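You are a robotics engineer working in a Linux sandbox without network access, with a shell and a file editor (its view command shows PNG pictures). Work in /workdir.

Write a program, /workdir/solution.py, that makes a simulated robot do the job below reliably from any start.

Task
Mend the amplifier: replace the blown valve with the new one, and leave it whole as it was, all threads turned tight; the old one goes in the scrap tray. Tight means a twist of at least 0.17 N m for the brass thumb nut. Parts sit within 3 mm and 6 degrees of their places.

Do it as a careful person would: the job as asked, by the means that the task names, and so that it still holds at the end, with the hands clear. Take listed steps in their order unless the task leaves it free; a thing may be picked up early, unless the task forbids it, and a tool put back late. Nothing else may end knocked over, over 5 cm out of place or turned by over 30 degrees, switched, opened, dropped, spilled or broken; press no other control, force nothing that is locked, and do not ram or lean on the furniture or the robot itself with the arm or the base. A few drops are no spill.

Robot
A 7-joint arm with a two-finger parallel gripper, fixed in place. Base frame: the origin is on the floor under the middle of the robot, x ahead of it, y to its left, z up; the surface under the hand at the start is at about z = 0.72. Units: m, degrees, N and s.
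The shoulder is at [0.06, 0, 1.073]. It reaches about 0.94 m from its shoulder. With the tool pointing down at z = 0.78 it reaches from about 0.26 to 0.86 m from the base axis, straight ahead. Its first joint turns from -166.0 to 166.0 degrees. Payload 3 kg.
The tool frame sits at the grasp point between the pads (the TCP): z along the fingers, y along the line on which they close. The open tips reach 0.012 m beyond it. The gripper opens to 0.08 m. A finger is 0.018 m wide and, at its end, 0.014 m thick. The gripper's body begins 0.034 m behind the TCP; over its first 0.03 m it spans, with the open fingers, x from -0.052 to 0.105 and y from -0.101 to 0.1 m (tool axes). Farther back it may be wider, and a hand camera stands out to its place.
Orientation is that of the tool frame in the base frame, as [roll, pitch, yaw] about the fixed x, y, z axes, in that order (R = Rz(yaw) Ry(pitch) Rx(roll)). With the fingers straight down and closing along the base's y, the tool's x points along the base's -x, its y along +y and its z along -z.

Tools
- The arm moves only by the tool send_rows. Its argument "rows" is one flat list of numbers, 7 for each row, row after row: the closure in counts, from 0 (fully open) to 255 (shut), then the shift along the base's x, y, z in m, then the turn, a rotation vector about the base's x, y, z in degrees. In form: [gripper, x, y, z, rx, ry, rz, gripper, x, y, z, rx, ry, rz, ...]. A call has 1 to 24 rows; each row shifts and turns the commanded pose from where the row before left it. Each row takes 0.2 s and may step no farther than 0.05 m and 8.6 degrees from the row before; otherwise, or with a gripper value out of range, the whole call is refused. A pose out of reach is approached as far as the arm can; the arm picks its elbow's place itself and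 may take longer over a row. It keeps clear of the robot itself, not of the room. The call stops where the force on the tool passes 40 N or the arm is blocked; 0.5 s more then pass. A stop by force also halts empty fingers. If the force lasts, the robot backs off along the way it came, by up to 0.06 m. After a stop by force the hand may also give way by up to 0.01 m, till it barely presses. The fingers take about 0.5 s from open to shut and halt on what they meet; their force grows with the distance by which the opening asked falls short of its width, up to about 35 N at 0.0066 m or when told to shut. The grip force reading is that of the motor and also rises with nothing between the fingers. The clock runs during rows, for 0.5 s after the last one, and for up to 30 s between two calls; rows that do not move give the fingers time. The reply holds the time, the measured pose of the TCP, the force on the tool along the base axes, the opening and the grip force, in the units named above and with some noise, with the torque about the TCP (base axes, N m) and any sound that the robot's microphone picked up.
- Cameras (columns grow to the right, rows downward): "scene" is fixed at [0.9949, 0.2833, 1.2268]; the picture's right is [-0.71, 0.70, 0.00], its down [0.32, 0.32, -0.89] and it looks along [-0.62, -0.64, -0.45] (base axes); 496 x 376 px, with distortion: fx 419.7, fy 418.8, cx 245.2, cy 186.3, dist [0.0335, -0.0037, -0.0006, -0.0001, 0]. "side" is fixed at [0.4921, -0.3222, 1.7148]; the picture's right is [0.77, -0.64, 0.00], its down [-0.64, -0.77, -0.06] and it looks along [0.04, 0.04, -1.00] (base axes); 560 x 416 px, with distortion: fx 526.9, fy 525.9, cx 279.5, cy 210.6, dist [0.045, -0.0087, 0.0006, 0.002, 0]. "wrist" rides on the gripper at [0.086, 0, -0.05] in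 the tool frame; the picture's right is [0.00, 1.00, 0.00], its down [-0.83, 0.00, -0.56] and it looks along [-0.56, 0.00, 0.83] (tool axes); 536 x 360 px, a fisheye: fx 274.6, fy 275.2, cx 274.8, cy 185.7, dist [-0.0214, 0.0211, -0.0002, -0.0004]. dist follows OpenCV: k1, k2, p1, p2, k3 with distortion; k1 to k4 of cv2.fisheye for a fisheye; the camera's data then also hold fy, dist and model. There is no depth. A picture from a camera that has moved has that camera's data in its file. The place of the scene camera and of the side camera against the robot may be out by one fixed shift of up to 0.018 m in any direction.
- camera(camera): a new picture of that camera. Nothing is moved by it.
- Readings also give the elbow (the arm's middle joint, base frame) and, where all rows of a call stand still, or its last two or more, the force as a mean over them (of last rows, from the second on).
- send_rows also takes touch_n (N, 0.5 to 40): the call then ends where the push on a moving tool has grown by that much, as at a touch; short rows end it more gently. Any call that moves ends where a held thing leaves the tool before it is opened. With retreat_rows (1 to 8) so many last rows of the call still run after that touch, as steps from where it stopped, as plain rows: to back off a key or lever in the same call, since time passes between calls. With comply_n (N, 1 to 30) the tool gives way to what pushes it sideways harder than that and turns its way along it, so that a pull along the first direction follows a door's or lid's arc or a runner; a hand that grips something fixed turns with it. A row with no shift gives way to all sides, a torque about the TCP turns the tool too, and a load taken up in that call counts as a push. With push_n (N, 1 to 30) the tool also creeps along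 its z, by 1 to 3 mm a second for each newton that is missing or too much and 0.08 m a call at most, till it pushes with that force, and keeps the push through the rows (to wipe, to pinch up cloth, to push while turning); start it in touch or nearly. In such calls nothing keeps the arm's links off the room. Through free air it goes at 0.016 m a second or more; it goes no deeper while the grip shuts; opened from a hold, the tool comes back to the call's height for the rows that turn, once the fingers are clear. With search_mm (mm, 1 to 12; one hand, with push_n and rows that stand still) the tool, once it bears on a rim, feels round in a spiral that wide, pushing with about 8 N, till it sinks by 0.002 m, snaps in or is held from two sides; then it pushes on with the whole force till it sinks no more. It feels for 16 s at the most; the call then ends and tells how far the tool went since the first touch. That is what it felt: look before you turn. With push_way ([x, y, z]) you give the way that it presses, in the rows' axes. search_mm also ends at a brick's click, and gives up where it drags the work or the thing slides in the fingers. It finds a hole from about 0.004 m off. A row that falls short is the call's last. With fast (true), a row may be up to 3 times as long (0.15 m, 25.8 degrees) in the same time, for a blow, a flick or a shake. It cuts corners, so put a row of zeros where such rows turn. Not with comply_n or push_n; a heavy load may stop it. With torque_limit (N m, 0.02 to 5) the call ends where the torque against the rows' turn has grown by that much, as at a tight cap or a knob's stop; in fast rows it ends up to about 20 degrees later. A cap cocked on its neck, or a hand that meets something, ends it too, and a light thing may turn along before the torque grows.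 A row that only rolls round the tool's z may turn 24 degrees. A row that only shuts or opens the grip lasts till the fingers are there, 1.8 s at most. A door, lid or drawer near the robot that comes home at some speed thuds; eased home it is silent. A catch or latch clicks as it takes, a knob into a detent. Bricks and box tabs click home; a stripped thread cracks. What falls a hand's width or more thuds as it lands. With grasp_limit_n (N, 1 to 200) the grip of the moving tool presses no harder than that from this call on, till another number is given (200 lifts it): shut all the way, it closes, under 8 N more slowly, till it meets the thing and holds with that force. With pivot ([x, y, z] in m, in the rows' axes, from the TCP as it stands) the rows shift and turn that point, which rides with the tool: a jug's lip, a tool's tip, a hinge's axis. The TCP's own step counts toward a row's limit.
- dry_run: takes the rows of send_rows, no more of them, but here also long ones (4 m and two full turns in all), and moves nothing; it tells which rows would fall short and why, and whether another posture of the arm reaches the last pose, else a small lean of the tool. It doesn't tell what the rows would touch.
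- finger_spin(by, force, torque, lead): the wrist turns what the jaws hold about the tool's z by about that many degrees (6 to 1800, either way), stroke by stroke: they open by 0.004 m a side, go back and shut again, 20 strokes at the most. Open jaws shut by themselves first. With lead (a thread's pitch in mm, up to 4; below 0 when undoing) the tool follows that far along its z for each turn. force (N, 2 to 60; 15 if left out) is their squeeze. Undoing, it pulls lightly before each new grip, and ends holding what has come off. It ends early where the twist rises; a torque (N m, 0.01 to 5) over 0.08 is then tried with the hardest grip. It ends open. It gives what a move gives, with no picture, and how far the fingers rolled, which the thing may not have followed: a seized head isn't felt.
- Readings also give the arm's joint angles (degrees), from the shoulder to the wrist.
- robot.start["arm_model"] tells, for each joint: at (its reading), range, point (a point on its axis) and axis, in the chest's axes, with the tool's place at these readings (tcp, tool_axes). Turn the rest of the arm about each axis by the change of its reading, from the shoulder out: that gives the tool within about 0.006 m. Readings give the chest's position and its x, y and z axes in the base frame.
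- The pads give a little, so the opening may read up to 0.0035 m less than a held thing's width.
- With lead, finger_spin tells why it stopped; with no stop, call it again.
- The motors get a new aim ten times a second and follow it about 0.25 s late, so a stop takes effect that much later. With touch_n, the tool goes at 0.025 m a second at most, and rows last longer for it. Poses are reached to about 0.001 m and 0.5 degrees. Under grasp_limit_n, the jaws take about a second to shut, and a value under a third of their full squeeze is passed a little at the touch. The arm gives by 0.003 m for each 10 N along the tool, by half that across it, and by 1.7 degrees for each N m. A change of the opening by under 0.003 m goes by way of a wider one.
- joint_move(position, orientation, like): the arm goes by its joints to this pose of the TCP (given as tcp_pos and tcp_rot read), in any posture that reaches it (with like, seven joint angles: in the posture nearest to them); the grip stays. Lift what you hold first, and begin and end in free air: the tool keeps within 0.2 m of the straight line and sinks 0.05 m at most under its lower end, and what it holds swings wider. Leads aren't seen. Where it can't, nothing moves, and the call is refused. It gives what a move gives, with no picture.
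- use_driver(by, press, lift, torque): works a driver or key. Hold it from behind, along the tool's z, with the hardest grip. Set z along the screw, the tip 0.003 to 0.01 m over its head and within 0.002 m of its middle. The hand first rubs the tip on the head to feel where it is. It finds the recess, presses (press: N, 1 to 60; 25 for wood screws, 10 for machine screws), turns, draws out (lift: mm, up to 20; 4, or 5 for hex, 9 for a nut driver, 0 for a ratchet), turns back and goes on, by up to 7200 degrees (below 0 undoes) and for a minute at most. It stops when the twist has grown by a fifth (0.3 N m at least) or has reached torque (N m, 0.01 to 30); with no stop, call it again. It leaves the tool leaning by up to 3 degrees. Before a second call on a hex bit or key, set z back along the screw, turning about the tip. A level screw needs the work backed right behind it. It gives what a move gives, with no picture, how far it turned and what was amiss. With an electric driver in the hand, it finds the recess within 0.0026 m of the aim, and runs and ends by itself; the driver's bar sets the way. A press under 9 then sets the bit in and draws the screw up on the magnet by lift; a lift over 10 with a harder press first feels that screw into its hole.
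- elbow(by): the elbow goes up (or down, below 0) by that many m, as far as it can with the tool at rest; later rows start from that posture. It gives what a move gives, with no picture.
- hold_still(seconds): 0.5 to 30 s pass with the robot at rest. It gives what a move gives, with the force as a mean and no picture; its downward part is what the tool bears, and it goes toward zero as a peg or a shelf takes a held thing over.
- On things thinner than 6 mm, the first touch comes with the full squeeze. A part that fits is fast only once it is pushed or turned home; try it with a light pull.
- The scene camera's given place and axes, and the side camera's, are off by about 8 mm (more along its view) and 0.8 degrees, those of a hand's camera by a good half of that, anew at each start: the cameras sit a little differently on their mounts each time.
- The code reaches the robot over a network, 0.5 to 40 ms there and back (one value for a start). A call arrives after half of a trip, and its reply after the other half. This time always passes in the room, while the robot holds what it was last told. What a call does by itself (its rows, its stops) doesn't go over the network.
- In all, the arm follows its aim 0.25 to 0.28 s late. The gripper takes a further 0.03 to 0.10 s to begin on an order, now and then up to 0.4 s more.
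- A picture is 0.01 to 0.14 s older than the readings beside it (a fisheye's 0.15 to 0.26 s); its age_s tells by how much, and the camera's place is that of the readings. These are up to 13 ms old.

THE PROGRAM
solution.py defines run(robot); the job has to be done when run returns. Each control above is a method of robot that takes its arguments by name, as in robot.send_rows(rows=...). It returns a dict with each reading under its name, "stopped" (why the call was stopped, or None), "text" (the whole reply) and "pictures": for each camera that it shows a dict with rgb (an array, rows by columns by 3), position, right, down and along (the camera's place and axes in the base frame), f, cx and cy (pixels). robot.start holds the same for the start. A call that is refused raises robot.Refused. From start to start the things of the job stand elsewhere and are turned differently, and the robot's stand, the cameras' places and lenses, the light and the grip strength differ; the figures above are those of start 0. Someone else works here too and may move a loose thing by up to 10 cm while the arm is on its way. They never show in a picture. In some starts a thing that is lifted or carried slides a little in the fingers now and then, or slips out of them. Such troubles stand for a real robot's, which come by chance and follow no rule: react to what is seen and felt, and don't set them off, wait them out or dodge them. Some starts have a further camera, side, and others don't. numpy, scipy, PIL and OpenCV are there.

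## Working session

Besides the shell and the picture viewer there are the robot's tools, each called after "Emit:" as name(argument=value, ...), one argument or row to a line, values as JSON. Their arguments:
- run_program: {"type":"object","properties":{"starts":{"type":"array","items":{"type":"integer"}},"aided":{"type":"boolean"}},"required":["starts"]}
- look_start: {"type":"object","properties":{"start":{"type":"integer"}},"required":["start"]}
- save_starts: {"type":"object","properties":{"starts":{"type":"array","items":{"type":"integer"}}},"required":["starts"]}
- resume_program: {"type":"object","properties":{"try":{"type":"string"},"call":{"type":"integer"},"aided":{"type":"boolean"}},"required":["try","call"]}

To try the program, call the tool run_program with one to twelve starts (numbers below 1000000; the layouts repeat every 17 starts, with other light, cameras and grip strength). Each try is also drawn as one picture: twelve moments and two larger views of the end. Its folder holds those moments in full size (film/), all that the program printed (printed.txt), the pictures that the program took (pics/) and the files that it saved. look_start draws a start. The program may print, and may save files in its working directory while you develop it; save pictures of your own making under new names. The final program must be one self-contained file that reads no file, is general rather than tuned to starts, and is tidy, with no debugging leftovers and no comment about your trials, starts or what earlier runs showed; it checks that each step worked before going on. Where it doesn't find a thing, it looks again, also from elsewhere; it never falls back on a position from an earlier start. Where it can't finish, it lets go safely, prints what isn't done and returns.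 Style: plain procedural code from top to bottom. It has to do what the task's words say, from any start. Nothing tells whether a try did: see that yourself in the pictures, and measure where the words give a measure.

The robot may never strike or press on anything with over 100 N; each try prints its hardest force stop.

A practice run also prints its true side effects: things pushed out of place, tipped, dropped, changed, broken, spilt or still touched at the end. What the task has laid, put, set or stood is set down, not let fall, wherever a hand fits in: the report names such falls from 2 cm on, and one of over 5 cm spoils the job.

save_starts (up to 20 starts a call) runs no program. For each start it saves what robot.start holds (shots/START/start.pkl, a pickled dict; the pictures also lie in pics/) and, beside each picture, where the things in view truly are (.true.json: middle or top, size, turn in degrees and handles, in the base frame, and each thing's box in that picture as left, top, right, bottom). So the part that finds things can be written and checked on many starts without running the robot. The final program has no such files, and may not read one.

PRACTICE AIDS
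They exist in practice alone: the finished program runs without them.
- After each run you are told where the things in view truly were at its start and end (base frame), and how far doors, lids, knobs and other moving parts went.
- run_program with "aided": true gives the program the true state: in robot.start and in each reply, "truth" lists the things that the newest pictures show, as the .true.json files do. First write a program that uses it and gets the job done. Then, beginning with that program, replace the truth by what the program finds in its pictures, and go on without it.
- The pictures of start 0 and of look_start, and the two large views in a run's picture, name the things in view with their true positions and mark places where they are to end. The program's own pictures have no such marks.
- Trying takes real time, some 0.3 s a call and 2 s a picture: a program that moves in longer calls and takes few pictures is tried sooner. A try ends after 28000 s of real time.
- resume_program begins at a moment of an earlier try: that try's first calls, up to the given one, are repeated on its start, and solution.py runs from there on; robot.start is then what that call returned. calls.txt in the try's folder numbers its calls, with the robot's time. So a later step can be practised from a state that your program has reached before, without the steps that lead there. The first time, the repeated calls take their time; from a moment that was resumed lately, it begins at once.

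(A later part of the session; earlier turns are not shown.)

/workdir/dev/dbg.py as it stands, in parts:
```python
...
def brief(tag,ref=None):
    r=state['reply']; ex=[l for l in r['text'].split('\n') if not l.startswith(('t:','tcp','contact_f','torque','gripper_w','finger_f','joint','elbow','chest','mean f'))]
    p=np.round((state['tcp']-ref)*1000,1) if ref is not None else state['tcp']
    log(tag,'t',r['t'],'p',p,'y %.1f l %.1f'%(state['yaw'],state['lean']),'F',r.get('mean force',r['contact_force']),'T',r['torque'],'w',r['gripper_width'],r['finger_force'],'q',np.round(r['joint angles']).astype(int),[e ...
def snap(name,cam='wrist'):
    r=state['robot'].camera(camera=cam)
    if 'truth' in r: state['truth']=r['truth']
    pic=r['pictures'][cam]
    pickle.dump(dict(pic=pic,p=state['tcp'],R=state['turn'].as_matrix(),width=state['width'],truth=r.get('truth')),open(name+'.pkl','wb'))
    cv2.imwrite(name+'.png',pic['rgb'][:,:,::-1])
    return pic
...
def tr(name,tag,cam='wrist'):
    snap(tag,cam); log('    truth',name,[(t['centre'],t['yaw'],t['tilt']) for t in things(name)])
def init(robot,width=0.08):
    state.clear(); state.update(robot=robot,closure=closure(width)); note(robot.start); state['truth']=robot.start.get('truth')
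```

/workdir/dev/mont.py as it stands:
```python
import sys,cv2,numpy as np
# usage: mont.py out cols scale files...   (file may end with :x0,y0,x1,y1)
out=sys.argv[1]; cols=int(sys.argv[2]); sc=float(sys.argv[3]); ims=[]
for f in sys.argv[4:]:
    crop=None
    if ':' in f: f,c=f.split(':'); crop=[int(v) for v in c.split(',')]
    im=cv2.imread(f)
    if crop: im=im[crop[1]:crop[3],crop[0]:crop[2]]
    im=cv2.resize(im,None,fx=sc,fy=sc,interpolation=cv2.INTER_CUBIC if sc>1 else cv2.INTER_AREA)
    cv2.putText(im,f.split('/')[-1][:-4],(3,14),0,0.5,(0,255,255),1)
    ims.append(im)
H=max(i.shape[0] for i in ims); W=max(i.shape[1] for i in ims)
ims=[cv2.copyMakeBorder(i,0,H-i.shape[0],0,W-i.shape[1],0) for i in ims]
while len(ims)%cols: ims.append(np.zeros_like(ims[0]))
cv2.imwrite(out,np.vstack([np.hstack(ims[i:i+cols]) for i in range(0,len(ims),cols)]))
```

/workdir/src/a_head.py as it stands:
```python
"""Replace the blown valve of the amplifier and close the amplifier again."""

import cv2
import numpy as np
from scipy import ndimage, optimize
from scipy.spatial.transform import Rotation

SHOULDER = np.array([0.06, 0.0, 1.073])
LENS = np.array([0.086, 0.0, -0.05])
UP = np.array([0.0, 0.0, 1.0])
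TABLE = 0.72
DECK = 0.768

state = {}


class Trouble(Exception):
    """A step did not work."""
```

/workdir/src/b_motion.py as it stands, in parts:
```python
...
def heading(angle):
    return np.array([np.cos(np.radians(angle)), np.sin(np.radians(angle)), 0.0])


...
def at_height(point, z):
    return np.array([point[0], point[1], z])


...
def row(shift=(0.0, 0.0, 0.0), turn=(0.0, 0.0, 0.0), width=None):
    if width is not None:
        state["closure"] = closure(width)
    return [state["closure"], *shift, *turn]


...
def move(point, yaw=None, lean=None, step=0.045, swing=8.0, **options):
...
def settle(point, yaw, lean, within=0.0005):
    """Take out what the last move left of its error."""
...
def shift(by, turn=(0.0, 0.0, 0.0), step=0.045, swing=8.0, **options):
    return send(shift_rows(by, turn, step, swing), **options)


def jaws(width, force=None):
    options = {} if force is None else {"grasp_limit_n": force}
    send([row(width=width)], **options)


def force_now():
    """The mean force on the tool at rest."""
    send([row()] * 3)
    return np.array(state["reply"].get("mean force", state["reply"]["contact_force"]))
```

View /tmp/m.png

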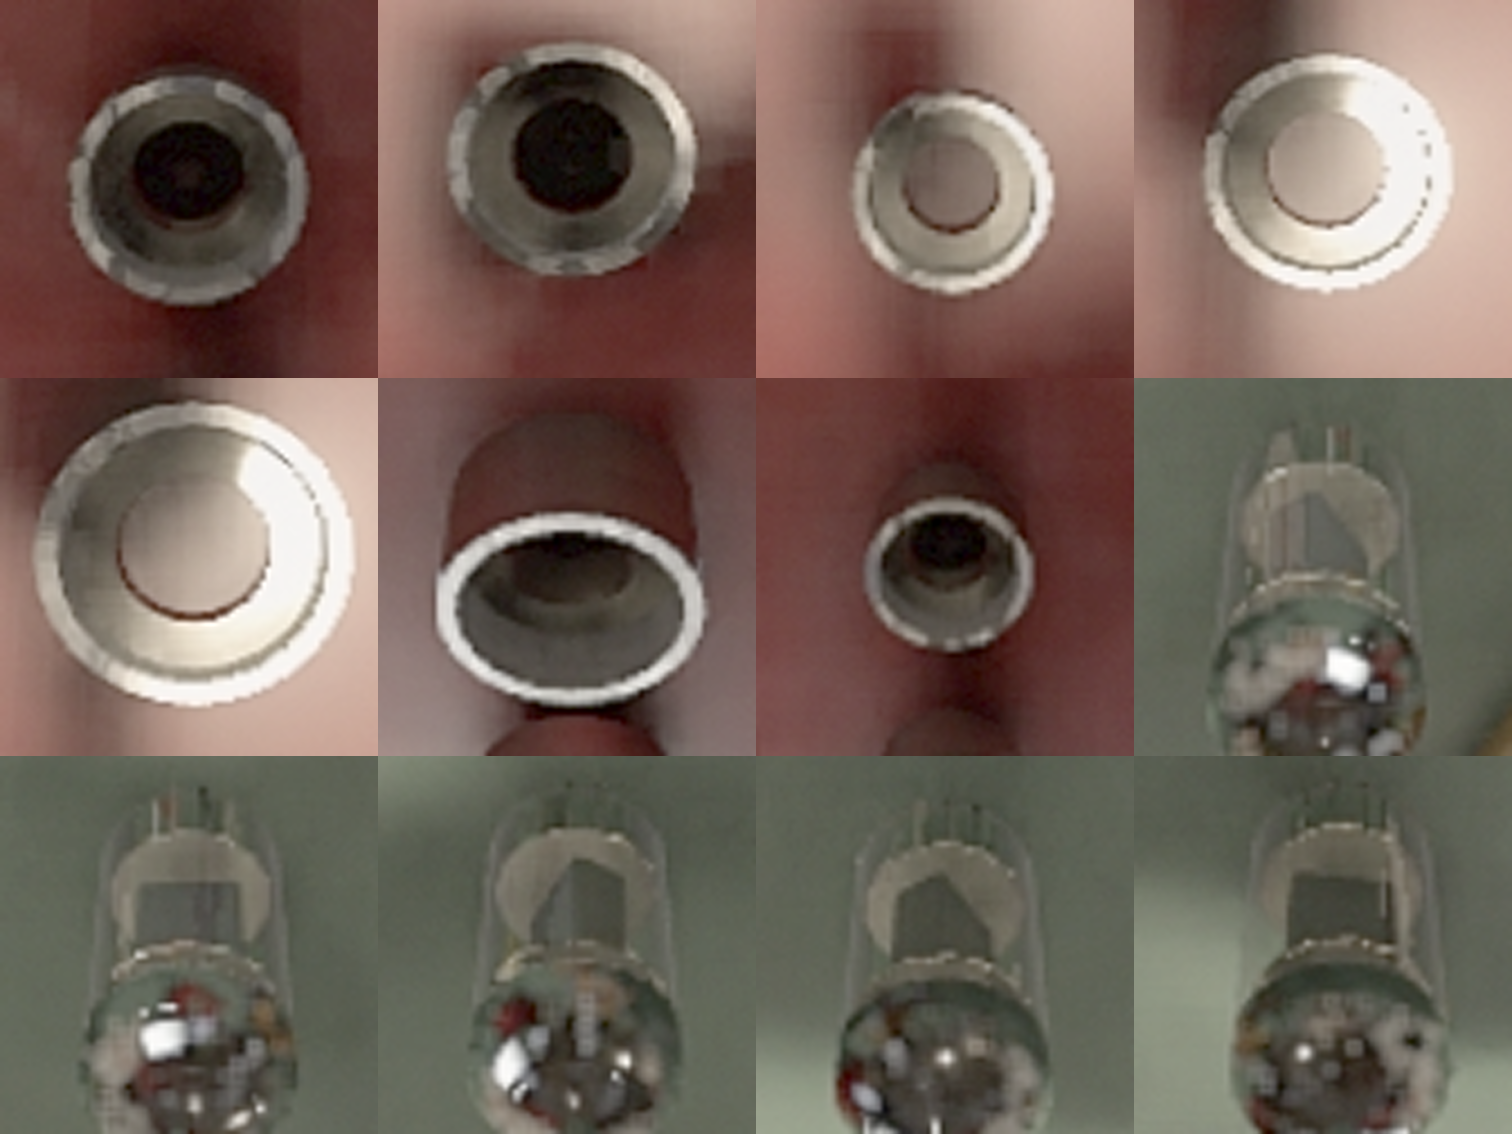

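```bash
cd /workdir; tail -2 runs/015_start0/calls.txt; cat > dev/e14.py <<'EOF'
def touch_down(depth,force=2.0,step=0.0012):
    return not shift((0,0,-depth),step=step,touch_n=force)
def run(robot):
    init(robot,0.08); t0=time.time()
    c=np.array([0.591,-0.2385,0]); ayaw=-76
    A=lambda x,y,z: c+x*heading(ayaw)+y*heading(ayaw+90)+z*UP
    V=np.array([0.684,-0.026,0.764]); row(width=0.05)
    move(V+0.04*UP,-18-0,0); settle(V+0.04*UP,-18,0); move(V,touch_n=3); settle(V,-18,0); jaws(0,15); brief('grip',V)
    shift((0,0,0.15)); tr('new valve','a0')
    # look at the held valve against the amp deck
    S=A(-0.044,0,0.813); y=ayaw+50
    move(S+0.09*UP,y,0); snap('a1'); move(S+0.035*UP,y,0); settle(S+0.035*UP,y,0); tr('new valve','a2')
    for i in range(30):
        shift((0,0,-0.0014)); F=force_now(); brief('push',S)
        if F[2]>20: break
        if i==20: tr('new valve','a3')
    tr('new valve','a4')
    shift((0,0,0.005)); force_now(); brief('relax',S)
    shift((0,0,0),(0,0,4)); force_now(); brief('twist',S)
    shift((0,0,0),(0,0,-4)); 
    shift((0,0,0.003)); force_now(); brief('pull',S); shift((0,0,-0.003))
    jaws(0.05); shift((0,0,0.06)); tr('new valve','a5')
EOF
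cat src/a_head.py src/b_motion.py dev/dbg.py dev/e14.py > solution.py
```

```text
283 392.5 s send_rows
284 395.9 s send_rows
```

Emit:
resume_program(
  try="015_start0",
  call=284,
  aided=true,
)

```text
start 0: the program ran to its end; ended at 448 s after 56 calls; force stops 8, the hardest at 40 N; side effects: none; picture: runs/016_start0/film.png
truly, at the start (base frame, m): practice amplifier middle [0.621, -0.231, 0.775], turned -76.0 degrees; valve cage middle [0.592, -0.238, 0.812], turned -76.0 degrees; tall output valve middle [0.593, -0.242, 0.807], turned -76.0 degrees; tall output valve middle [0.602, -0.281, 0.807], turned -76.0 degrees; new valve middle [0.684, -0.026, 0.748], turned -18.0 degrees; valve shield middle [0.581, -0.195, 0.799], turned -76.0 degrees; brass thumb nut middle [0.566, -0.135, 0.777], turned -76.0 degrees; brass thumb nut middle [0.617, -0.341, 0.777], turned -76.0 degrees; blown valve middle [0.581, -0.195, 0.797], turned -76.0 degrees; scrap tray top [0.587, -0.484, 0.724], turned 3.0 degrees
truly, at the end (base frame, m): practice amplifier middle [0.591, -0.286, 0.775], turned -63.0 degrees; valve cage middle [0.427, -0.279, 0.764], turned -76.0 degrees; tall output valve middle [0.566, -0.303, 0.807], turned -63.0 degrees; tall output valve middle [0.584, -0.339, 0.807], turned -63.0 degrees; new valve middle [0.594, -0.147, 0.796], turned -25.0 degrees; valve shield middle [0.5, -0.11, 0.751], turned -76.0 degrees; brass thumb nut middle [0.47, -0.016, 0.727], turned 99.0 degrees; brass thumb nut middle [0.471, 0.055, 0.727], turned -11.0 degrees; blown valve middle [0.588, -0.484, 0.752], turned -76.0 degrees; scrap tray top [0.587, -0.484, 0.724], turned 3.0 degrees; spare valve holder middle [0.594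, -0.016, 0.733], turned -74.0 degrees; scrap tray middle [0.587, -0.484, 0.734], turned 3.0 degrees; pedal leaflet middle [0.954, -0.32, 0.853], turned -90.0 degrees; boom microphone middle [0.83, -0.47, 1.007], turned 90.0 degrees; pickup leaflet middle [0.954, 0.105, 0.853], turned -90.0 degrees
```

```bash
cd /workdir; cut -c1-230 runs/016_start0/log.txt | head -24; head -20 runs/016_start0/calls.txt | tail -3;  R=runs/016_start0; python dev/mont.py /tmp/m.png 3 1.0 $R/a0.png $R/a1.png $R/a2.png $R/a3.png $R/a4.png $R/a5.png
```

```text
grip t 408.0 p [0.  2.2 0.4] y -17.7 l -0.1 F [1.94, 13.32, 1.48] T [-0.79, 0.16, -0.22] w 0.021 13.1 q [ 21  44 -23 107  28  34  -2] ['stops so far: 1, the hardest at 40 N']
    truth new valve [([0.684, -0.024, 0.763], -18.0, 0)]
    truth new valve [([0.593, -0.146, 0.815], -24.0, 5)]
push t 417.2 p [12.  48.7 17.8] y -23.2 l 1.2 F [-0.04, 0.01, -0.36] T [0.0, 0.0, -0.05] w 0.0212 13.8 q [ 14  27 -29 125  25  34 -10] ['stops so far: 8, the hardest at 40 N']
push t 419.1 p [12.3 49.  16.5] y -23.2 l 1.2 F [-0.39, 0.18, -0.26] T [-0.01, -0.01, 0.0] w 0.0212 14.0 q [ 14  28 -29 125  25  34 -10] ['stops so far: 8, the hardest at 40 N']
push t 421.0 p [12.1 49.1 15.6] y -23.2 l 1.2 F [-0.2, 0.05, 0.03] T [-0.01, -0.04, 0.0] w 0.0212 14.0 q [ 14  28 -28 125  25  34 -10] ['stops so far: 8, the hardest at 40 N']
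push t 422.9 p [12.1 48.9 14.2] y -23.2 l 1.2 F [0.1, -0.01, 0.18] T [-0.01, 0.01, 0.01] w 0.0212 13.7 q [ 14  28 -28 125  25  34 -10] ['stops so far: 8, the hardest at 40 N']
push t 424.8 p [12.2 48.9 12. ] y -23.2 l 1.2 F [0.08, 0.04, -0.2] T [0.02, 0.0, 0.04] w 0.0212 14.1 q [ 14  28 -28 125  26  34 -10] ['stops so far: 8, the hardest at 40 N']
push t 426.7 p [12.2 49.  11.9] y -23.2 l 1.1 F [-0.34, 0.09, 2.63] T [-0.06, -0.02, 0.0] w 0.0212 13.9 q [ 14  28 -28 125  25  34 -10] ['stops so far: 8, the hardest at 40 N']
push t 428.6 p [12.2 48.9 11.8] y -23.2 l 1.1 F [-1.77, 0.7, 5.26] T [-0.15, 0.0, -0.05] w 0.0212 14.2 q [ 14  28 -28 125  25  34 -10] ['stops so far: 8, the hardest at 40 N']
push t 430.6 p [12.2 48.9 11.7] y -23.3 l 0.9 F [-3.07, 1.42, 9.62] T [-0.28, 0.02, -0.11] w 0.0212 14.0 q [ 14  28 -28 125  25  33 -10] ['stops so far: 8, the hardest at 40 N']
push t 432.5 p [12.3 48.9 11.7] y -23.3 l 0.9 F [-4.26, 1.19, 12.26] T [-0.35, -0.02, -0.12] w 0.0212 14.3 q [ 14  28 -28 125  25  33 -10] ['stops so far: 8, the hardest at 40 N']
push t 434.4 p [12.3 48.9 11.6] y -23.3 l 0.7 F [-2.74, -0.42, 14.24] T [-0.37, 0.03, -0.07] w 0.0212 13.9 q [ 14  28 -28 125  25  33 -10] ['stops so far: 8, the hardest at 40 N']
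push t 436.3 p [12.3 48.9 11.6] y -23.3 l 0.7 F [-3.48, 0.23, 16.54] T [-0.44, 0.03, -0.11] w 0.0212 13.8 q [ 14  28 -28 125  25  33 -10] ['stops so far: 8, the hardest at 40 N']
push t 438.2 p [12.1 48.8 11.4] y -23.4 l 0.5 F [-5.74, 0.82, 21.39] T [-0.57, 0.04, -0.14] w 0.0212 13.9 q [ 14  28 -29 125  25  33  -9] ['stops so far: 8, the hardest at 40 N']
    truth new valve [([0.594, -0.147, 0.807], -25.0, 4)]
relax t 440.2 p [12.  49.  11.6] y -23.2 l 0.9 F [-1.87, 0.61, 9.76] T [-0.23, -0.01, -0.04] w 0.0212 13.9 q [ 14  28 -28 125  25  33 -10] ['stops so far: 8, the hardest at 40 N']
twist t 442.1 p [10.8 49.5 11.4] y -19.5 l 1.0 F [-6.32, 2.0, 11.39] T [-0.31, -0.05, -0.18] w 0.0212 14.4 q [ 13  28 -28 125  24  33 -13] ['stops so far: 8, the hardest at 40 N']
pull t 444.8 p [11.9 49.5 11.3] y -23.0 l 0.9 F [-0.12, 1.95, 3.2] T [-0.13, 0.01, -0.05] w 0.0212 13.8 q [ 14  28 -28 125  25  33 -10] ['stops so far: 8, the hardest at 40 N']
    truth new valve [([0.594, -0.147, 0.796], -25.0, 0)]
18 24.8 s send_rows
19 25.7 s send_rows
20 30.9 s send_rows[ WARN:0@0.025] global loadsave.cpp:275 findDecoder imread_('runs/016_start0/a3.png'): can't open/read file: check file path/integrity
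Traceback (most recent call last):
  File "/workdir/dev/mont.py", line 9, in <module>
    im=cv2.resize(im,None,fx=sc,fy=sc,interpolation=cv2.INTER_CUBIC if sc>1 else cv2.INTER_AREA)
cv2.error: OpenCV(4.12.0) /io/opencv/modules/imgproc/src/resize.cpp:4208: error: (-215:Assertion failed) !ssize.empty() in function 'resize'
```

View /tmp/m.png

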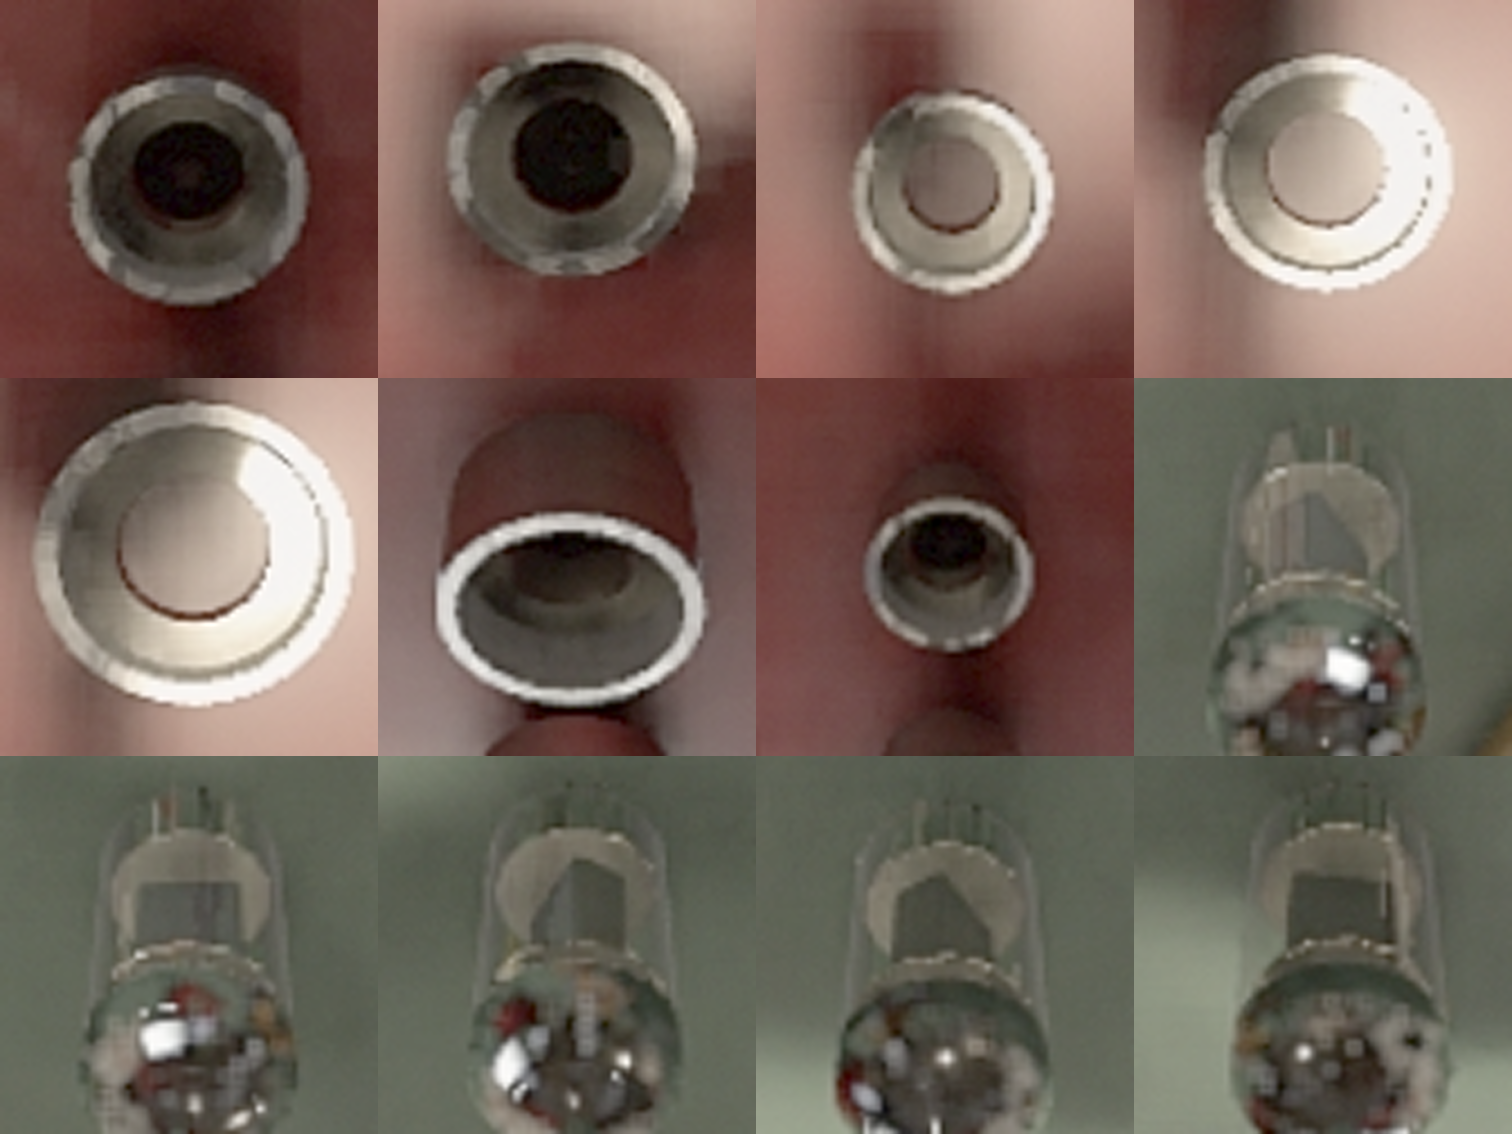

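View /workdir/runs/016_start0/film.png

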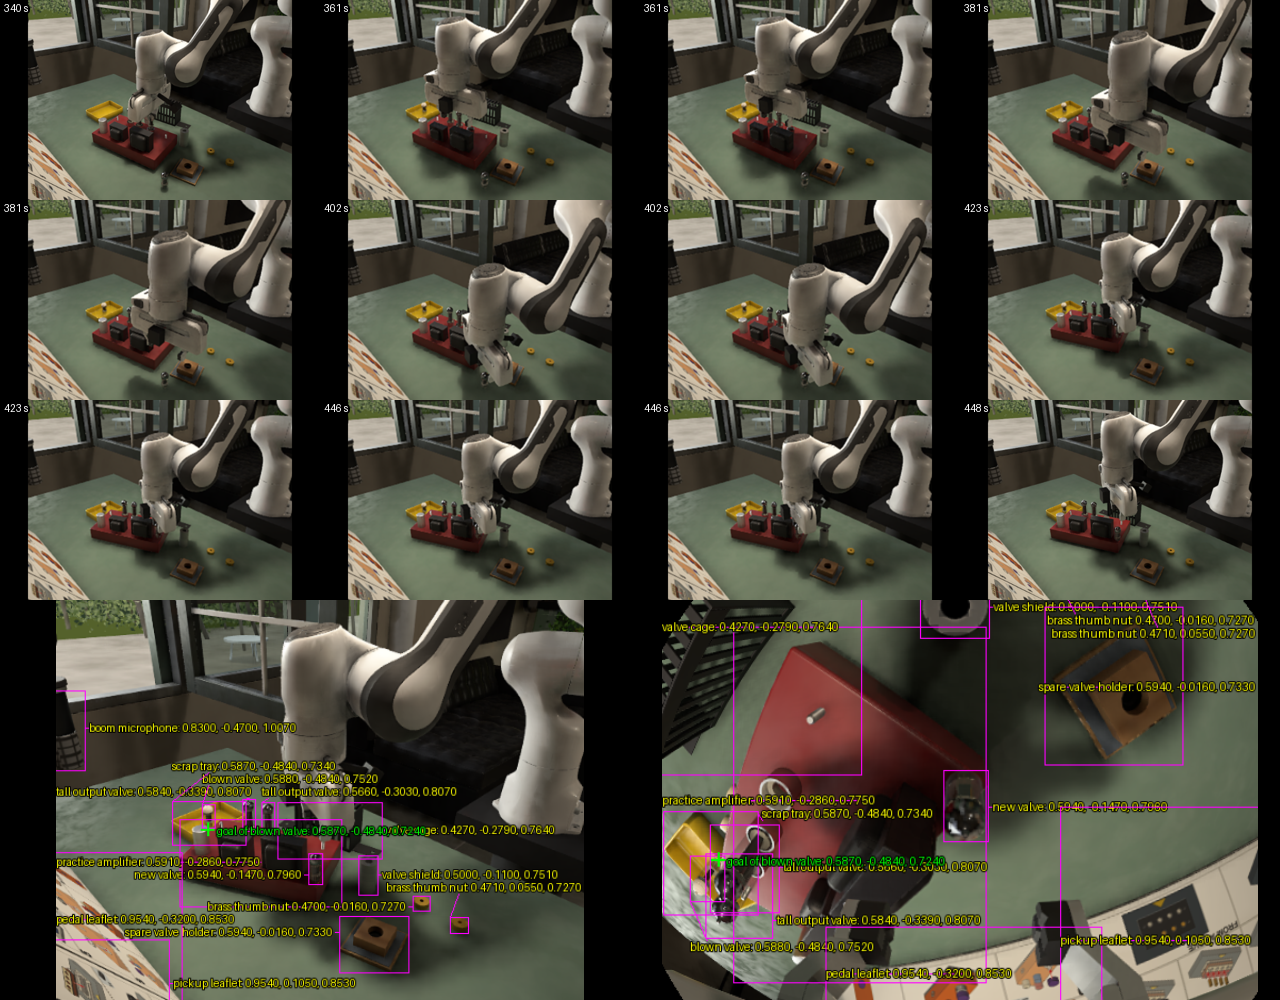

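```bash
cd /workdir; sed -n 283,302p runs/016_start0/calls.txt; ls runs/016_start0/film; cat dev/geo.py | head -60
```

```text
283 392.5 s send_rows
284 395.9 s send_rows
285 397.2 s send_rows
286 398.2 s send_rows
287 399.2 s send_rows
288 400.1 s send_rows
289 401.7 s send_rows
290 402.7 s send_rows
291 403.7 s send_rows
292 404.6 s send_rows
293 405.6 s send_rows
294 408.0 s send_rows
295 408.9 s send_rows
296 408.9 s camera
297 409.9 s send_rows
298 410.0 s camera
299 411.3 s send_rows
300 412.2 s send_rows
301 413.2 s send_rows
302 414.2 s send_rows
00_340s.png
01_361s.png
02_361s.png
03_381s.png
04_381s.png
05_402s.png
06_402s.png
07_423s.png
08_423s.png
09_446s.png
10_446s.png
11_448s.png
import numpy as np
from scipy.spatial.transform import Rotation as Rot
def down(yaw,tilt=0.0,roll=0.0):
    return Rot.from_euler('z',yaw,degrees=True)*Rot.from_euler('y',tilt,degrees=True)*Rot.from_euler('x',roll,degrees=True)*Rot.from_euler('xyz',[180,0,180],degrees=True)
def boxpts(x0,x1,y0,y1,z0,z1,s=0.005):
    g=[np.linspace(a,b,max(2,int((b-a)/s)+1)) for a,b in ((x0,x1),(y0,y1),(z0,z1))]
    P=np.stack(np.meshgrid(*g),-1).reshape(-1,3)
    m=(P[:,0]==x0)|(P[:,0]==x1)|(P[:,1]==y0)|(P[:,1]==y1)|(P[:,2]==z0)|(P[:,2]==z1)
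    return P[m]
HAND={'body':boxpts(-.032,.032,-.103,.103,-.105,-.034),'box':boxpts(-.053,-.03,-.025,.025,-.09,-.04),'cam':boxpts(.067,.105,-.015,.015,-.069,-.031),'stalk':boxpts(.03,.07,-.005,.005,-.1,-.06),'wrist':boxpts(-.047,.047,-.047,.047,-.25,-.105)}
OB={'chassis':(-.13,.13,-.04,.112,.72,.768),'cage':(-.066,.066,-.026,.026,.768,.856),'big':(-.098,-.026,.05,.105,.768,.83),'small':(.004,.06,.05,.104,.768,.818),'cap':(.087,.113,.067,.093,.768,.82),'table':(-1,1,-1,1,.6,.72)}
def clear(p,R,skip=()):
    best=(9,'')
    for h,P in HAND.items():
        W=R.apply(P)+p
        for o,b in OB.items():
            if o in skip: continue
            lo=np.array(b[::2]); hi=np.array(b[1::2]); d=np.maximum(lo-W,W-hi)
            dist=(np.linalg.norm(np.maximum(d,0),axis=1)+np.minimum(d.max(1),0)).min()
            if dist<best[0]: best=(dist,h+'/'+o)
    return best
if __name__=='__main__':
  for side in (-1,1):
    for mode,tilts in (('A',(15,20,25,30,35)),('B',(35,40,45,50,60))):
        for t in tilts:
            s=''
            for psi in range(-90,91,15):
                # psi>0: hand leans toward the front
                out=(180+psi) if side<0 else (-psi)
                R=down(out+180,-t) if mode=='A' else down(out,t)
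                d,w=clear(np.array([side*.106,0,.787]),R)
                s+='%4d'%(d*1000)
            print(side,mode,t,s, np.round(R.apply([0,0,-1]),2))
```

```bash
cd /workdir; sed -i 's/move(V+0.04\*UP,-18-0,0); settle(V+0.04\*UP,-18,0); move(V,touch_n=3); settle(V,-18,0)/move(V+0.11*UP,-100,0); move(V+0.04*UP,-100,0); settle(V+0.04*UP,-100,0); assert move(V,touch_n=3); settle(V,-100,0)/; s/y=ayaw+50/y=ayaw/' dev/e14.py; cat src/a_head.py src/b_motion.py dev/dbg.py dev/e14.py > solution.py; grep -n "V+0.04" solution.py
```

```text
175:    move(V+0.11*UP,-100,0); move(V+0.04*UP,-100,0); settle(V+0.04*UP,-100,0); assert move(V,touch_n=3); settle(V,-100,0); jaws(0,15); brief('grip',V)
```

Emit:
resume_program(
  try="015_start0",
  call=284,
  aided=true,
)

```text
start 0: the program ran to its end; ended at 484 s after 91 calls; force stops 0; side effects: none; picture: runs/017_start0/film.png
truly, at the start (base frame, m): practice amplifier middle [0.621, -0.231, 0.775], turned -76.0 degrees; valve cage middle [0.592, -0.238, 0.812], turned -76.0 degrees; tall output valve middle [0.593, -0.242, 0.807], turned -76.0 degrees; tall output valve middle [0.602, -0.281, 0.807], turned -76.0 degrees; new valve middle [0.684, -0.026, 0.748], turned -18.0 degrees; valve shield middle [0.581, -0.195, 0.799], turned -76.0 degrees; brass thumb nut middle [0.566, -0.135, 0.777], turned -76.0 degrees; brass thumb nut middle [0.617, -0.341, 0.777], turned -76.0 degrees; blown valve middle [0.581, -0.195, 0.797], turned -76.0 degrees; scrap tray top [0.587, -0.484, 0.724], turned 3.0 degrees
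truly, at the end (base frame, m): practice amplifier middle [0.62, -0.231, 0.775], turned -76.0 degrees; valve cage middle [0.427, -0.279, 0.764], turned -76.0 degrees; tall output valve middle [0.592, -0.242, 0.807], turned -76.0 degrees; tall output valve middle [0.601, -0.281, 0.807], turned -76.0 degrees; new valve middle [0.58, -0.196, 0.797], turned 6.0 degrees; valve shield middle [0.5, -0.11, 0.751], turned -76.0 degrees; brass thumb nut middle [0.47, -0.016, 0.727], turned 99.0 degrees; brass thumb nut middle [0.471, 0.055, 0.727], turned -11.0 degrees; blown valve middle [0.588, -0.484, 0.752], turned -76.0 degrees; scrap tray top [0.587, -0.484, 0.724], turned 3.0 degrees; spare valve holder middle [0.594, -0.016, 0.733], turned -74.0 degrees; scrap tray middle [0.587, -0.484, 0.734], turned 3.0 degrees; pedal leaflet middle [0.954, -0.32, 0.853], turned -90.0 degrees; boom microphone middle [0.83, -0.47, 1.007], turned 90.0 degrees
```

```bash
cd /workdir; cut -c1-130 runs/017_start0/log.txt | sed 's/ q \[.*\] //' ; grep -o "heard[^']*" runs/017_start0/log.txt; grep -n heard runs/017_start0/log.txt | cut -c1-60;  R=runs/017_start0; python dev/mont.py /tmp/m.png 3 1.0 $R/a0.png $R/a1.png $R/a2.png $R/a3.png $R/a4.png $R/a5.png
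```

```text
grip t 411.6 p [0.2 0.2 0.1] y -100.2 l 0.1 F [-0.01, -0.02, 0.11] T [-0.02, 0.02, -0.01] w 0.0212 13.5 q [ 31  49 -34 106  42  39
    truth new valve [([0.683, -0.025, 0.898], -18.0, 0)]
    truth new valve [([0.581, -0.196, 0.832], 6.0, 0)]
push t 418.9 p [ 0.4  0.  33.7] y -76.1 l -0.1 F [-0.27, 0.31, 0.22] T [0.04, 0.03, 0.0] w 0.0212 14.0 q [ 22  30 -42 124  32  37 
push t 420.8 p [ 0.3  0.  32.8] y -76.1 l -0.1 F [-0.1, -0.2, 0.13] T [0.03, 0.03, 0.02] w 0.0212 14.1 q [ 22  30 -42 124  33  37 
push t 422.7 p [ 0.3  0.1 31.8] y -76.1 l -0.1 F [-0.01, 0.04, -0.37] T [-0.01, -0.03, -0.02] w 0.0212 14.0 q [ 22  30 -41 124  33
push t 424.6 p [ 0.6 -0.3 30.8] y -76.1 l -0.1 F [-0.39, -0.11, -0.18] T [0.0, 0.01, -0.05] w 0.0212 13.5 q [ 22  30 -41 124  33  
push t 426.6 p [ 0.6  0.  29.3] y -76.1 l -0.1 F [0.21, 0.26, -0.15] T [-0.01, 0.01, -0.01] w 0.0212 14.5 q [ 22  30 -41 124  33  
push t 428.5 p [ 0.3  0.3 27.9] y -76.1 l -0.1 F [0.13, 0.28, -0.36] T [0.0, 0.0, -0.04] w 0.0212 14.1 q [ 21  30 -41 124  33  37 
push t 430.4 p [ 0.3  0.1 25.6] y -76.1 l -0.1 F [0.14, -0.06, 0.19] T [0.04, -0.02, -0.03] w 0.0212 13.7 q [ 21  31 -41 124  34  
push t 432.3 p [ 0.4  0.1 24.7] y -76.1 l -0.1 F [0.07, 0.05, -0.37] T [0.01, 0.03, -0.01] w 0.0212 14.1 q [ 21  31 -41 124  34  3
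push t 434.2 p [ 0.4  0.2 23.7] y -76.1 l -0.1 F [0.1, -0.24, -0.15] T [-0.01, -0.01, 0.0] w 0.0212 14.2 q [ 21  31 -40 124  34  3
push t 436.1 p [ 0.  -0.1 22.3] y -76.1 l -0.1 F [-0.17, -0.11, 0.05] T [-0.02, 0.0, -0.02] w 0.0212 14.2 q [ 22  32 -41 124  35  
push t 438.0 p [-0.1 -0.1 20.8] y -76.1 l -0.1 F [0.07, -0.04, -0.23] T [0.04, -0.03, 0.0] w 0.0212 13.7 q [ 22  32 -41 124  35  3
push t 439.9 p [ 0.2  0.1 19.3] y -76.1 l -0.1 F [-0.05, 0.13, -0.08] T [-0.03, 0.0, 0.01] w 0.0212 13.5 q [ 22  32 -41 124  35  3
push t 441.9 p [ 0.2  0.3 18.3] y -76.1 l -0.1 F [0.15, -0.02, -0.16] T [0.01, 0.02, -0.01] w 0.0212 14.0 q [ 22  32 -41 124  35  
push t 443.8 p [ 0.2  0.2 17.1] y -76.1 l -0.1 F [0.26, -0.12, 0.15] T [-0.02, 0.0, 0.0] w 0.0212 14.1 q [ 21  32 -41 124  36  36 
push t 445.7 p [ 0.2  0.1 15.3] y -76.1 l -0.1 F [0.0, -0.01, 0.0] T [0.02, 0.02, 0.0] w 0.0212 13.9 q [ 21  32 -40 124  36  36  3
push t 447.6 p [ 0.3  0.4 13.9] y -76.1 l -0.1 F [0.0, 0.07, -0.31] T [0.04, 0.02, -0.01] w 0.0212 13.8 q [ 21  32 -40 124  36  36
push t 449.5 p [ 0.2  0.3 12.1] y -76.1 l -0.1 F [-0.34, -0.01, -0.21] T [0.03, 0.0, -0.02] w 0.0212 14.1 q [ 21  33 -40 124  36  
push t 451.4 p [ 0.1  0.5 10.8] y -76.1 l -0.1 F [0.14, 0.03, 0.02] T [-0.01, -0.03, 0.0] w 0.0212 14.2 q [ 21  33 -40 124  36  36
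push t 453.4 p [0.1 0.4 9.6] y -76.1 l -0.1 F [-0.02, -0.12, -0.37] T [0.01, -0.01, -0.03] w 0.0212 14.2 q [ 21  33 -40 124  36  3
push t 455.3 p [0.3 0.4 8.3] y -76.1 l -0.1 F [-0.03, -0.14, 0.15] T [-0.01, 0.03, 0.01] w 0.0212 13.9 q [ 21  33 -40 124  36  36 
push t 457.2 p [0.  0.4 7.4] y -76.1 l -0.1 F [-1.48, -0.31, 0.71] T [-0.03, 0.02, -0.01] w 0.0212 14.4 q [ 21  33 -40 124  36  36
    truth new valve [([0.58, -0.196, 0.804], 6.0, 0)]
push t 459.1 p [0.  0.2 5.9] y -76.1 l -0.1 F [-0.68, -0.07, 2.29] T [-0.01, 0.04, -0.01] w 0.0212 13.7 q [ 20  33 -39 124  37  35
push t 461.1 p [-0.2  0.3  5.6] y -76.1 l -0.1 F [-0.64, 0.06, 3.89] T [-0.01, 0.05, -0.03] w 0.0212 13.8 q [ 20  34 -39 124  37  
push t 463.0 p [-0.2  0.3  5.2] y -76.1 l -0.0 F [-1.44, 0.39, 6.56] T [0.04, 0.06, 0.02] w 0.0212 13.9 q [ 20  34 -39 124  37  35
push t 464.9 p [-0.2  0.4  4.3] y -76.1 l -0.0 F [-1.75, 0.82, 8.13] T [0.05, 0.08, -0.04] w 0.0212 14.1 q [ 20  34 -39 123  37  3
push t 466.8 p [-0.2  0.3  3.9] y -76.1 l -0.0 F [-2.59, 1.1, 10.19] T [0.02, 0.14, -0.02] w 0.0212 14.3 q [ 20  34 -39 123  37  3
push t 468.7 p [ 0.3 -0.4  2.9] y -76.1 l -0.0 F [-2.97, 1.07, 12.47] T [0.04, 0.14, 0.0] w 0.0212 14.5 q [ 20  34 -39 123  37  35
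push t 470.6 p [ 0.3 -0.4  0.5] y -76.0 l -0.1 F [-2.27, 0.44, 9.87] T [0.01, 0.09, -0.04] w 0.0212 13.8 q [ 20  34 -39 123  37  3
push t 472.5 p [ 0.4 -0.5 -0.3] y -76.0 l 0.0 F [-2.71, 1.03, 11.02] T [0.05, 0.11, 0.01] w 0.0212 14.2 q [ 20  34 -38 123  37  35
push t 474.5 p [ 0.4 -0.6 -0.4] y -76.0 l -0.1 F [-4.24, 1.76, 15.35] T [-0.02, 0.15, 0.01] w 0.0212 13.4 q [ 20  34 -38 123  38  
    truth new valve [([0.581, -0.196, 0.797], 6.0, 2)]
relax t 476.4 p [ 0.4 -0.6 -0.4] y -76.0 l -0.1 F [-0.55, 0.3, 3.55] T [-0.06, -0.03, 0.02] w 0.0212 14.5 q [ 20  34 -38 123  37  
twist t 478.3 p [ 0.2 -0.6 -0.3] y -72.1 l -0.0 F [-0.23, 0.4, 2.96] T [-0.01, 0.0, -0.08] w 0.0212 13.9 q [ 19  34 -38 123  37  3
pull t 481.0 p [ 0.1 -0.6 -0.3] y -75.8 l -0.1 F [0.45, -0.14, -5.82] T [-0.04, -0.03, 0.0] w 0.0212 14.5 q [ 19  34 -38 123  38  
    truth new valve [([0.58, -0.196, 0.797], 6.0, 1)]
```

View /tmp/m.png

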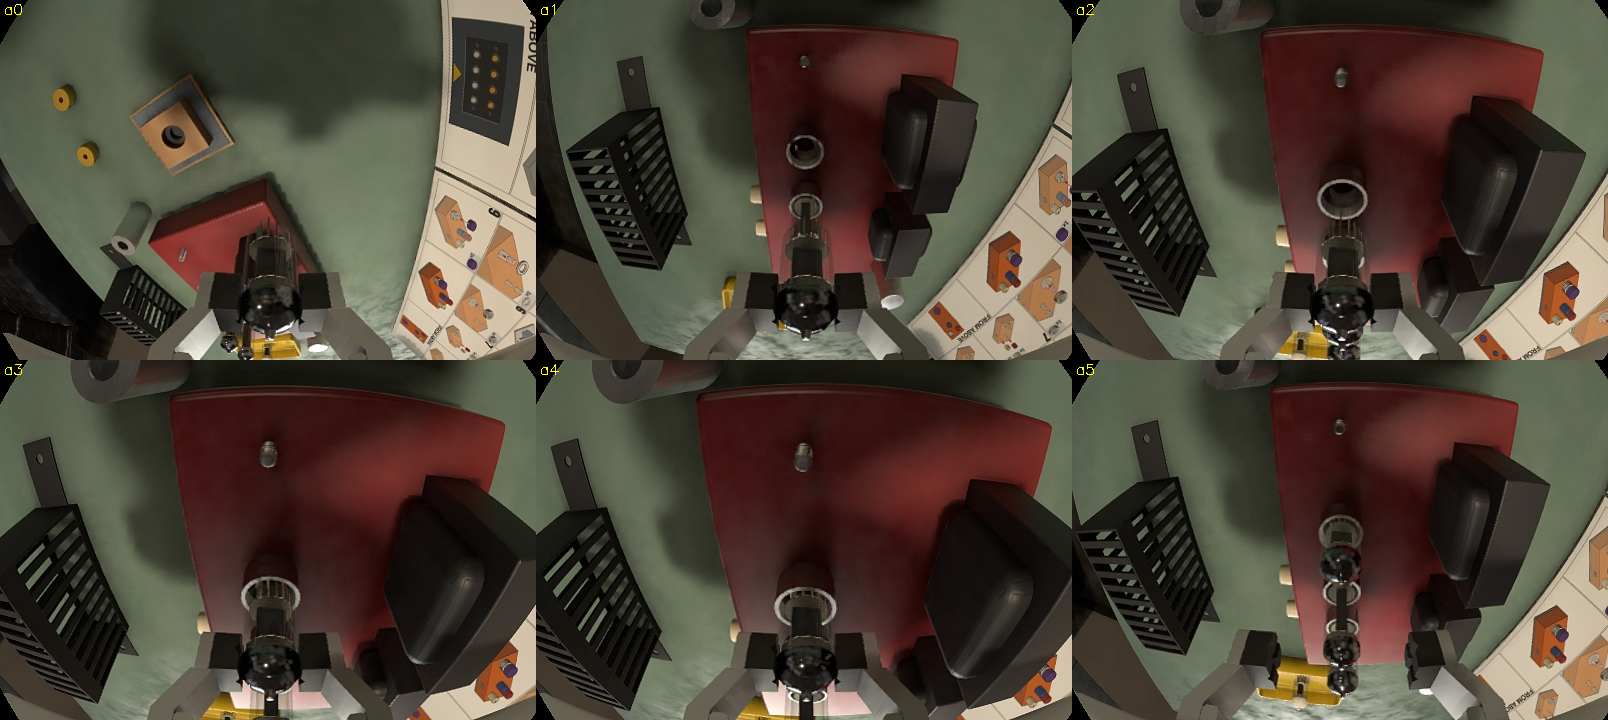

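```bash
cd /workdir; tail -1 runs/017_start0/calls.txt; cat > dev/e15.py <<'EOF'
def touch_down(depth,force=2.0,step=0.0012):
    return not shift((0,0,-depth),step=step,touch_n=force)
def run(robot):
    init(robot,0.05); t0=time.time()
    c=np.array([0.591,-0.2385,0]); ayaw=-76
    A=lambda x,y,z: c+x*heading(ayaw)+y*heading(ayaw+90)+z*UP
    P=np.array([0.50,-0.11,0.769]); row(width=0.055); y=ayaw
    move(at_height(P,0.9),y,0); move(P+0.035*UP,y,0); settle(P+0.035*UP,y,0); assert move(P,touch_n=3); settle(P,y,0); jaws(0,200); brief('grip',P)
    shift((0,0,0.13)); S=A(-0.044,0,0.817)+0.0015*heading(ayaw+45)
    move(S+0.08*UP,ayaw,0); move(S+0.065*UP); settle(S+0.065*UP,ayaw,0); snap('a0')
    for i in range(14):
        ok=shift((0,0,-0.005),step=0.0017,touch_n=3); F=force_now(); brief('down',S)
        if not ok: break
    tr('valve shield','a1')
    for i in range(12):
        shift((0,0,-0.001)); F=force_now(); brief('push',S)
        if F[2]>12: break
    tr('valve shield','a2')
    shift((0,0,0.007),step=0.002); force_now(); brief('pull',S); tr('valve shield','a3'); touch_down(0.008,4); brief('down',S)
    jaws(0.055); shift((0,0,0.08)); tr('valve shield','a4')
    K=np.array([0.427,-0.279,0.792]); row(width=0.08)
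    move(at_height(K,0.9),ayaw,0); move(K+0.035*UP); settle(K+0.035*UP,ayaw,0); snap('k0'); assert move(K,touch_n=3); settle(K,ayaw,0); jaws(0); brief('grip',K)
    shift((0,0,0.15),step=0.02); tr('valve cage','k1')
    S=A(0,0,0.84)+0.002*heading(ayaw+45)
    move(S+0.10*UP,ayaw,0); settle(S+0.10*UP,ayaw,0); snap('k2')
    move(S+0.022*UP,step=0.005,touch_n=3); brief('down',S); settle(S+0.022*UP,ayaw,0); tr('valve cage','k3')
    touch_down(0.026,3); force_now(); brief('down',S); tr('valve cage','k4')
EOF
cat src/a_head.py src/b_motion.py dev/dbg.py dev/e15.py > solution.py
```

```text
375 483.7 s camera
```

Emit:
resume_program(
  try="017_start0",
  call=375,
  aided=true,
)

```text
start 0: the program ran to its end; ended at 566 s after 78 calls; force stops 0; side effects: va cage is still touched; picture: runs/018_start0/film.png
truly, at the start (base frame, m): practice amplifier middle [0.621, -0.231, 0.775], turned -76.0 degrees; valve cage middle [0.592, -0.238, 0.812], turned -76.0 degrees; tall output valve middle [0.593, -0.242, 0.807], turned -76.0 degrees; tall output valve middle [0.602, -0.281, 0.807], turned -76.0 degrees; new valve middle [0.684, -0.026, 0.748], turned -18.0 degrees; valve shield middle [0.581, -0.195, 0.799], turned -76.0 degrees; brass thumb nut middle [0.566, -0.135, 0.777], turned -76.0 degrees; brass thumb nut middle [0.617, -0.341, 0.777], turned -76.0 degrees; blown valve middle [0.581, -0.195, 0.797], turned -76.0 degrees; scrap tray top [0.587, -0.484, 0.724], turned 3.0 degrees
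truly, at the end (base frame, m): practice amplifier middle [0.62, -0.231, 0.775], turned -76.0 degrees; valve cage middle [0.593, -0.239, 0.828], turned -76.0 degrees; tall output valve middle [0.592, -0.242, 0.807], turned -76.0 degrees; tall output valve middle [0.601, -0.281, 0.807], turned -76.0 degrees; new valve middle [0.58, -0.196, 0.797], turned 6.0 degrees; valve shield middle [0.583, -0.197, 0.815], turned -76.0 degrees; brass thumb nut middle [0.47, -0.016, 0.727], turned 99.0 degrees; brass thumb nut middle [0.471, 0.055, 0.727], turned -11.0 degrees; blown valve middle [0.588, -0.484, 0.752], turned -76.0 degrees; scrap tray top [0.587, -0.484, 0.724], turned 3.0 degrees; spare valve holder middle [0.594, -0.016, 0.733], turned -74.0 degrees; scrap tray middle [0.587, -0.484, 0.734], turned 3.0 degrees; boom microphone middle [0.83, -0.47, 1.007], turned 90.0 degrees; pedal leaflet middle [0.954, -0.32, 0.853], turned -90.0 degrees
```

```bash
cd /workdir; cat > dev/lg.sh <<'EOF'
#!/bin/bash
# compact log view
sed -E 's/ q \[[^]]*\]//; s/stopped in row ([0-9]+): the force on the tool change.*/STOP\1/' "$@" | cut -c1-170
EOF
chmod +x dev/lg.sh; dev/lg.sh runs/018_start0/log.txt;  R=runs/018_start0; python dev/mont.py /tmp/m.png 3 1.0 $R/a0.png $R/a1.png $R/a2.png $R/a4.png $R/k0.png $R/k1.png $R/k2.png $R/k3.png $R/k4.png
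```

```text
grip t 494.4 p [0.3 0.3 0. ] y -75.9 l -0.0 F [0.33, 0.29, 0.24] T [0.01, 0.0, -0.03] w 0.0297 35.2 
down t 501.1 p [ 0.5  0.3 60.4] y -76.1 l 0.3 F [-0.15, -0.1, -0.19] T [0.02, -0.01, 0.0] w 0.0297 34.7 
down t 503.5 p [ 1.5 -0.4 55.4] y -76.1 l 0.3 F [-0.06, -0.03, -0.29] T [0.01, 0.03, 0.01] w 0.0297 34.7 
down t 505.8 p [ 1.1  0.2 50. ] y -76.1 l 0.3 F [0.29, 0.19, -0.16] T [0.0, -0.01, 0.0] w 0.0297 35.2 
down t 508.1 p [ 1.2  0.5 44.8] y -76.1 l 0.3 F [0.26, 0.19, 0.01] T [0.01, 0.0, -0.06] w 0.0297 35.3 
down t 510.4 p [ 1.   0.9 40.6] y -76.1 l 0.3 F [-0.01, 0.04, -0.39] T [-0.01, -0.03, -0.02] w 0.0297 35.0 
down t 512.7 p [ 1.1  0.5 35.1] y -76.1 l 0.3 F [0.09, 0.05, -0.31] T [-0.05, -0.01, -0.01] w 0.0297 34.9 
down t 515.0 p [ 1.   0.4 29.9] y -76.1 l 0.3 F [0.06, 0.21, -0.25] T [0.0, -0.01, 0.02] w 0.0297 35.4 
down t 517.4 p [ 1.1  0.8 25.1] y -76.1 l 0.3 F [0.02, 0.17, -0.47] T [-0.02, -0.02, 0.02] w 0.0297 35.3 
down t 519.7 p [ 1.4 -0.  20.1] y -76.1 l 0.3 F [-0.01, -0.14, -0.38] T [0.0, -0.02, 0.01] w 0.0297 35.3 
down t 522.5 p [ 1.3 -0.  15.6] y -76.1 l 0.3 F [-0.36, -0.19, 0.17] T [-0.03, -0.01, 0.02] w 0.0297 35.1 
    truth valve shield [([0.583, -0.197, 0.815], -76.0, 0)]
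push t 524.4 p [ 1.3 -0.  15.5] y -76.1 l 0.3 F [-0.71, 0.38, 2.67] T [0.0, 0.05, 0.02] w 0.0297 35.6 
push t 526.4 p [ 1.4 -0.  15.5] y -76.1 l 0.3 F [-1.13, 0.47, 4.88] T [-0.03, 0.13, -0.02] w 0.0297 34.9 
push t 528.3 p [ 1.3  0.1 15.5] y -76.1 l 0.1 F [-0.22, -0.32, 6.68] T [-0.07, 0.04, 0.0] w 0.0297 35.1 
push t 530.2 p [ 1.5 -0.1 15.5] y -76.1 l 0.3 F [-2.17, 0.78, 9.84] T [0.0, 0.15, 0.01] w 0.0297 34.9 
push t 532.2 p [ 1.5 -0.  15.5] y -76.2 l 0.2 F [-2.46, 1.15, 12.26] T [0.08, 0.23, -0.03] w 0.0297 35.1 
    truth valve shield [([0.583, -0.197, 0.815], -76.0, 0)]
pull t 534.8 p [ 1.3  0.1 17.9] y -76.1 l -0.0 F [-0.27, 0.1, -0.25] T [0.03, -0.02, 0.04] w 0.0297 34.6 
    truth valve shield [([0.583, -0.197, 0.817], -76.0, 0)]
down t 536.1 p [ 1.2  0.3 15.6] y -76.1 l -0.0 F [-0.3, -0.1, 0.8] T [-0.01, -0.03, -0.02] w 0.0297 35.4 ['STOP4
    truth valve shield [([0.583, -0.197, 0.815], -76.0, 1)]
grip t 549.5 p [-0.2  0.1  0.2] y -76.2 l -0.1 F [-0.14, -0.16, 0.54] T [0.22, 0.28, -0.02] w 0.0519 35.2 
    truth valve cage [([0.426, -0.278, 0.915], -76.0, 0)]
down t 561.3 p [-0.1 -0.5 22.2] y -75.9 l 0.3 F [0.3, 0.2, -2.0] T [0.01, -0.02, -0.02] w 0.0519 35.4 
    truth valve cage [([0.593, -0.24, 0.834], -76.0, 0)]
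down t 566.4 p [ 0.3  0.3 15.9] y -75.9 l -0.1 F [-0.02, -0.27, -1.47] T [-0.01, 0.04, -0.03] w 0.0519 35.2 
    truth valve cage [([0.593, -0.239, 0.828], -76.0, 0)]
```

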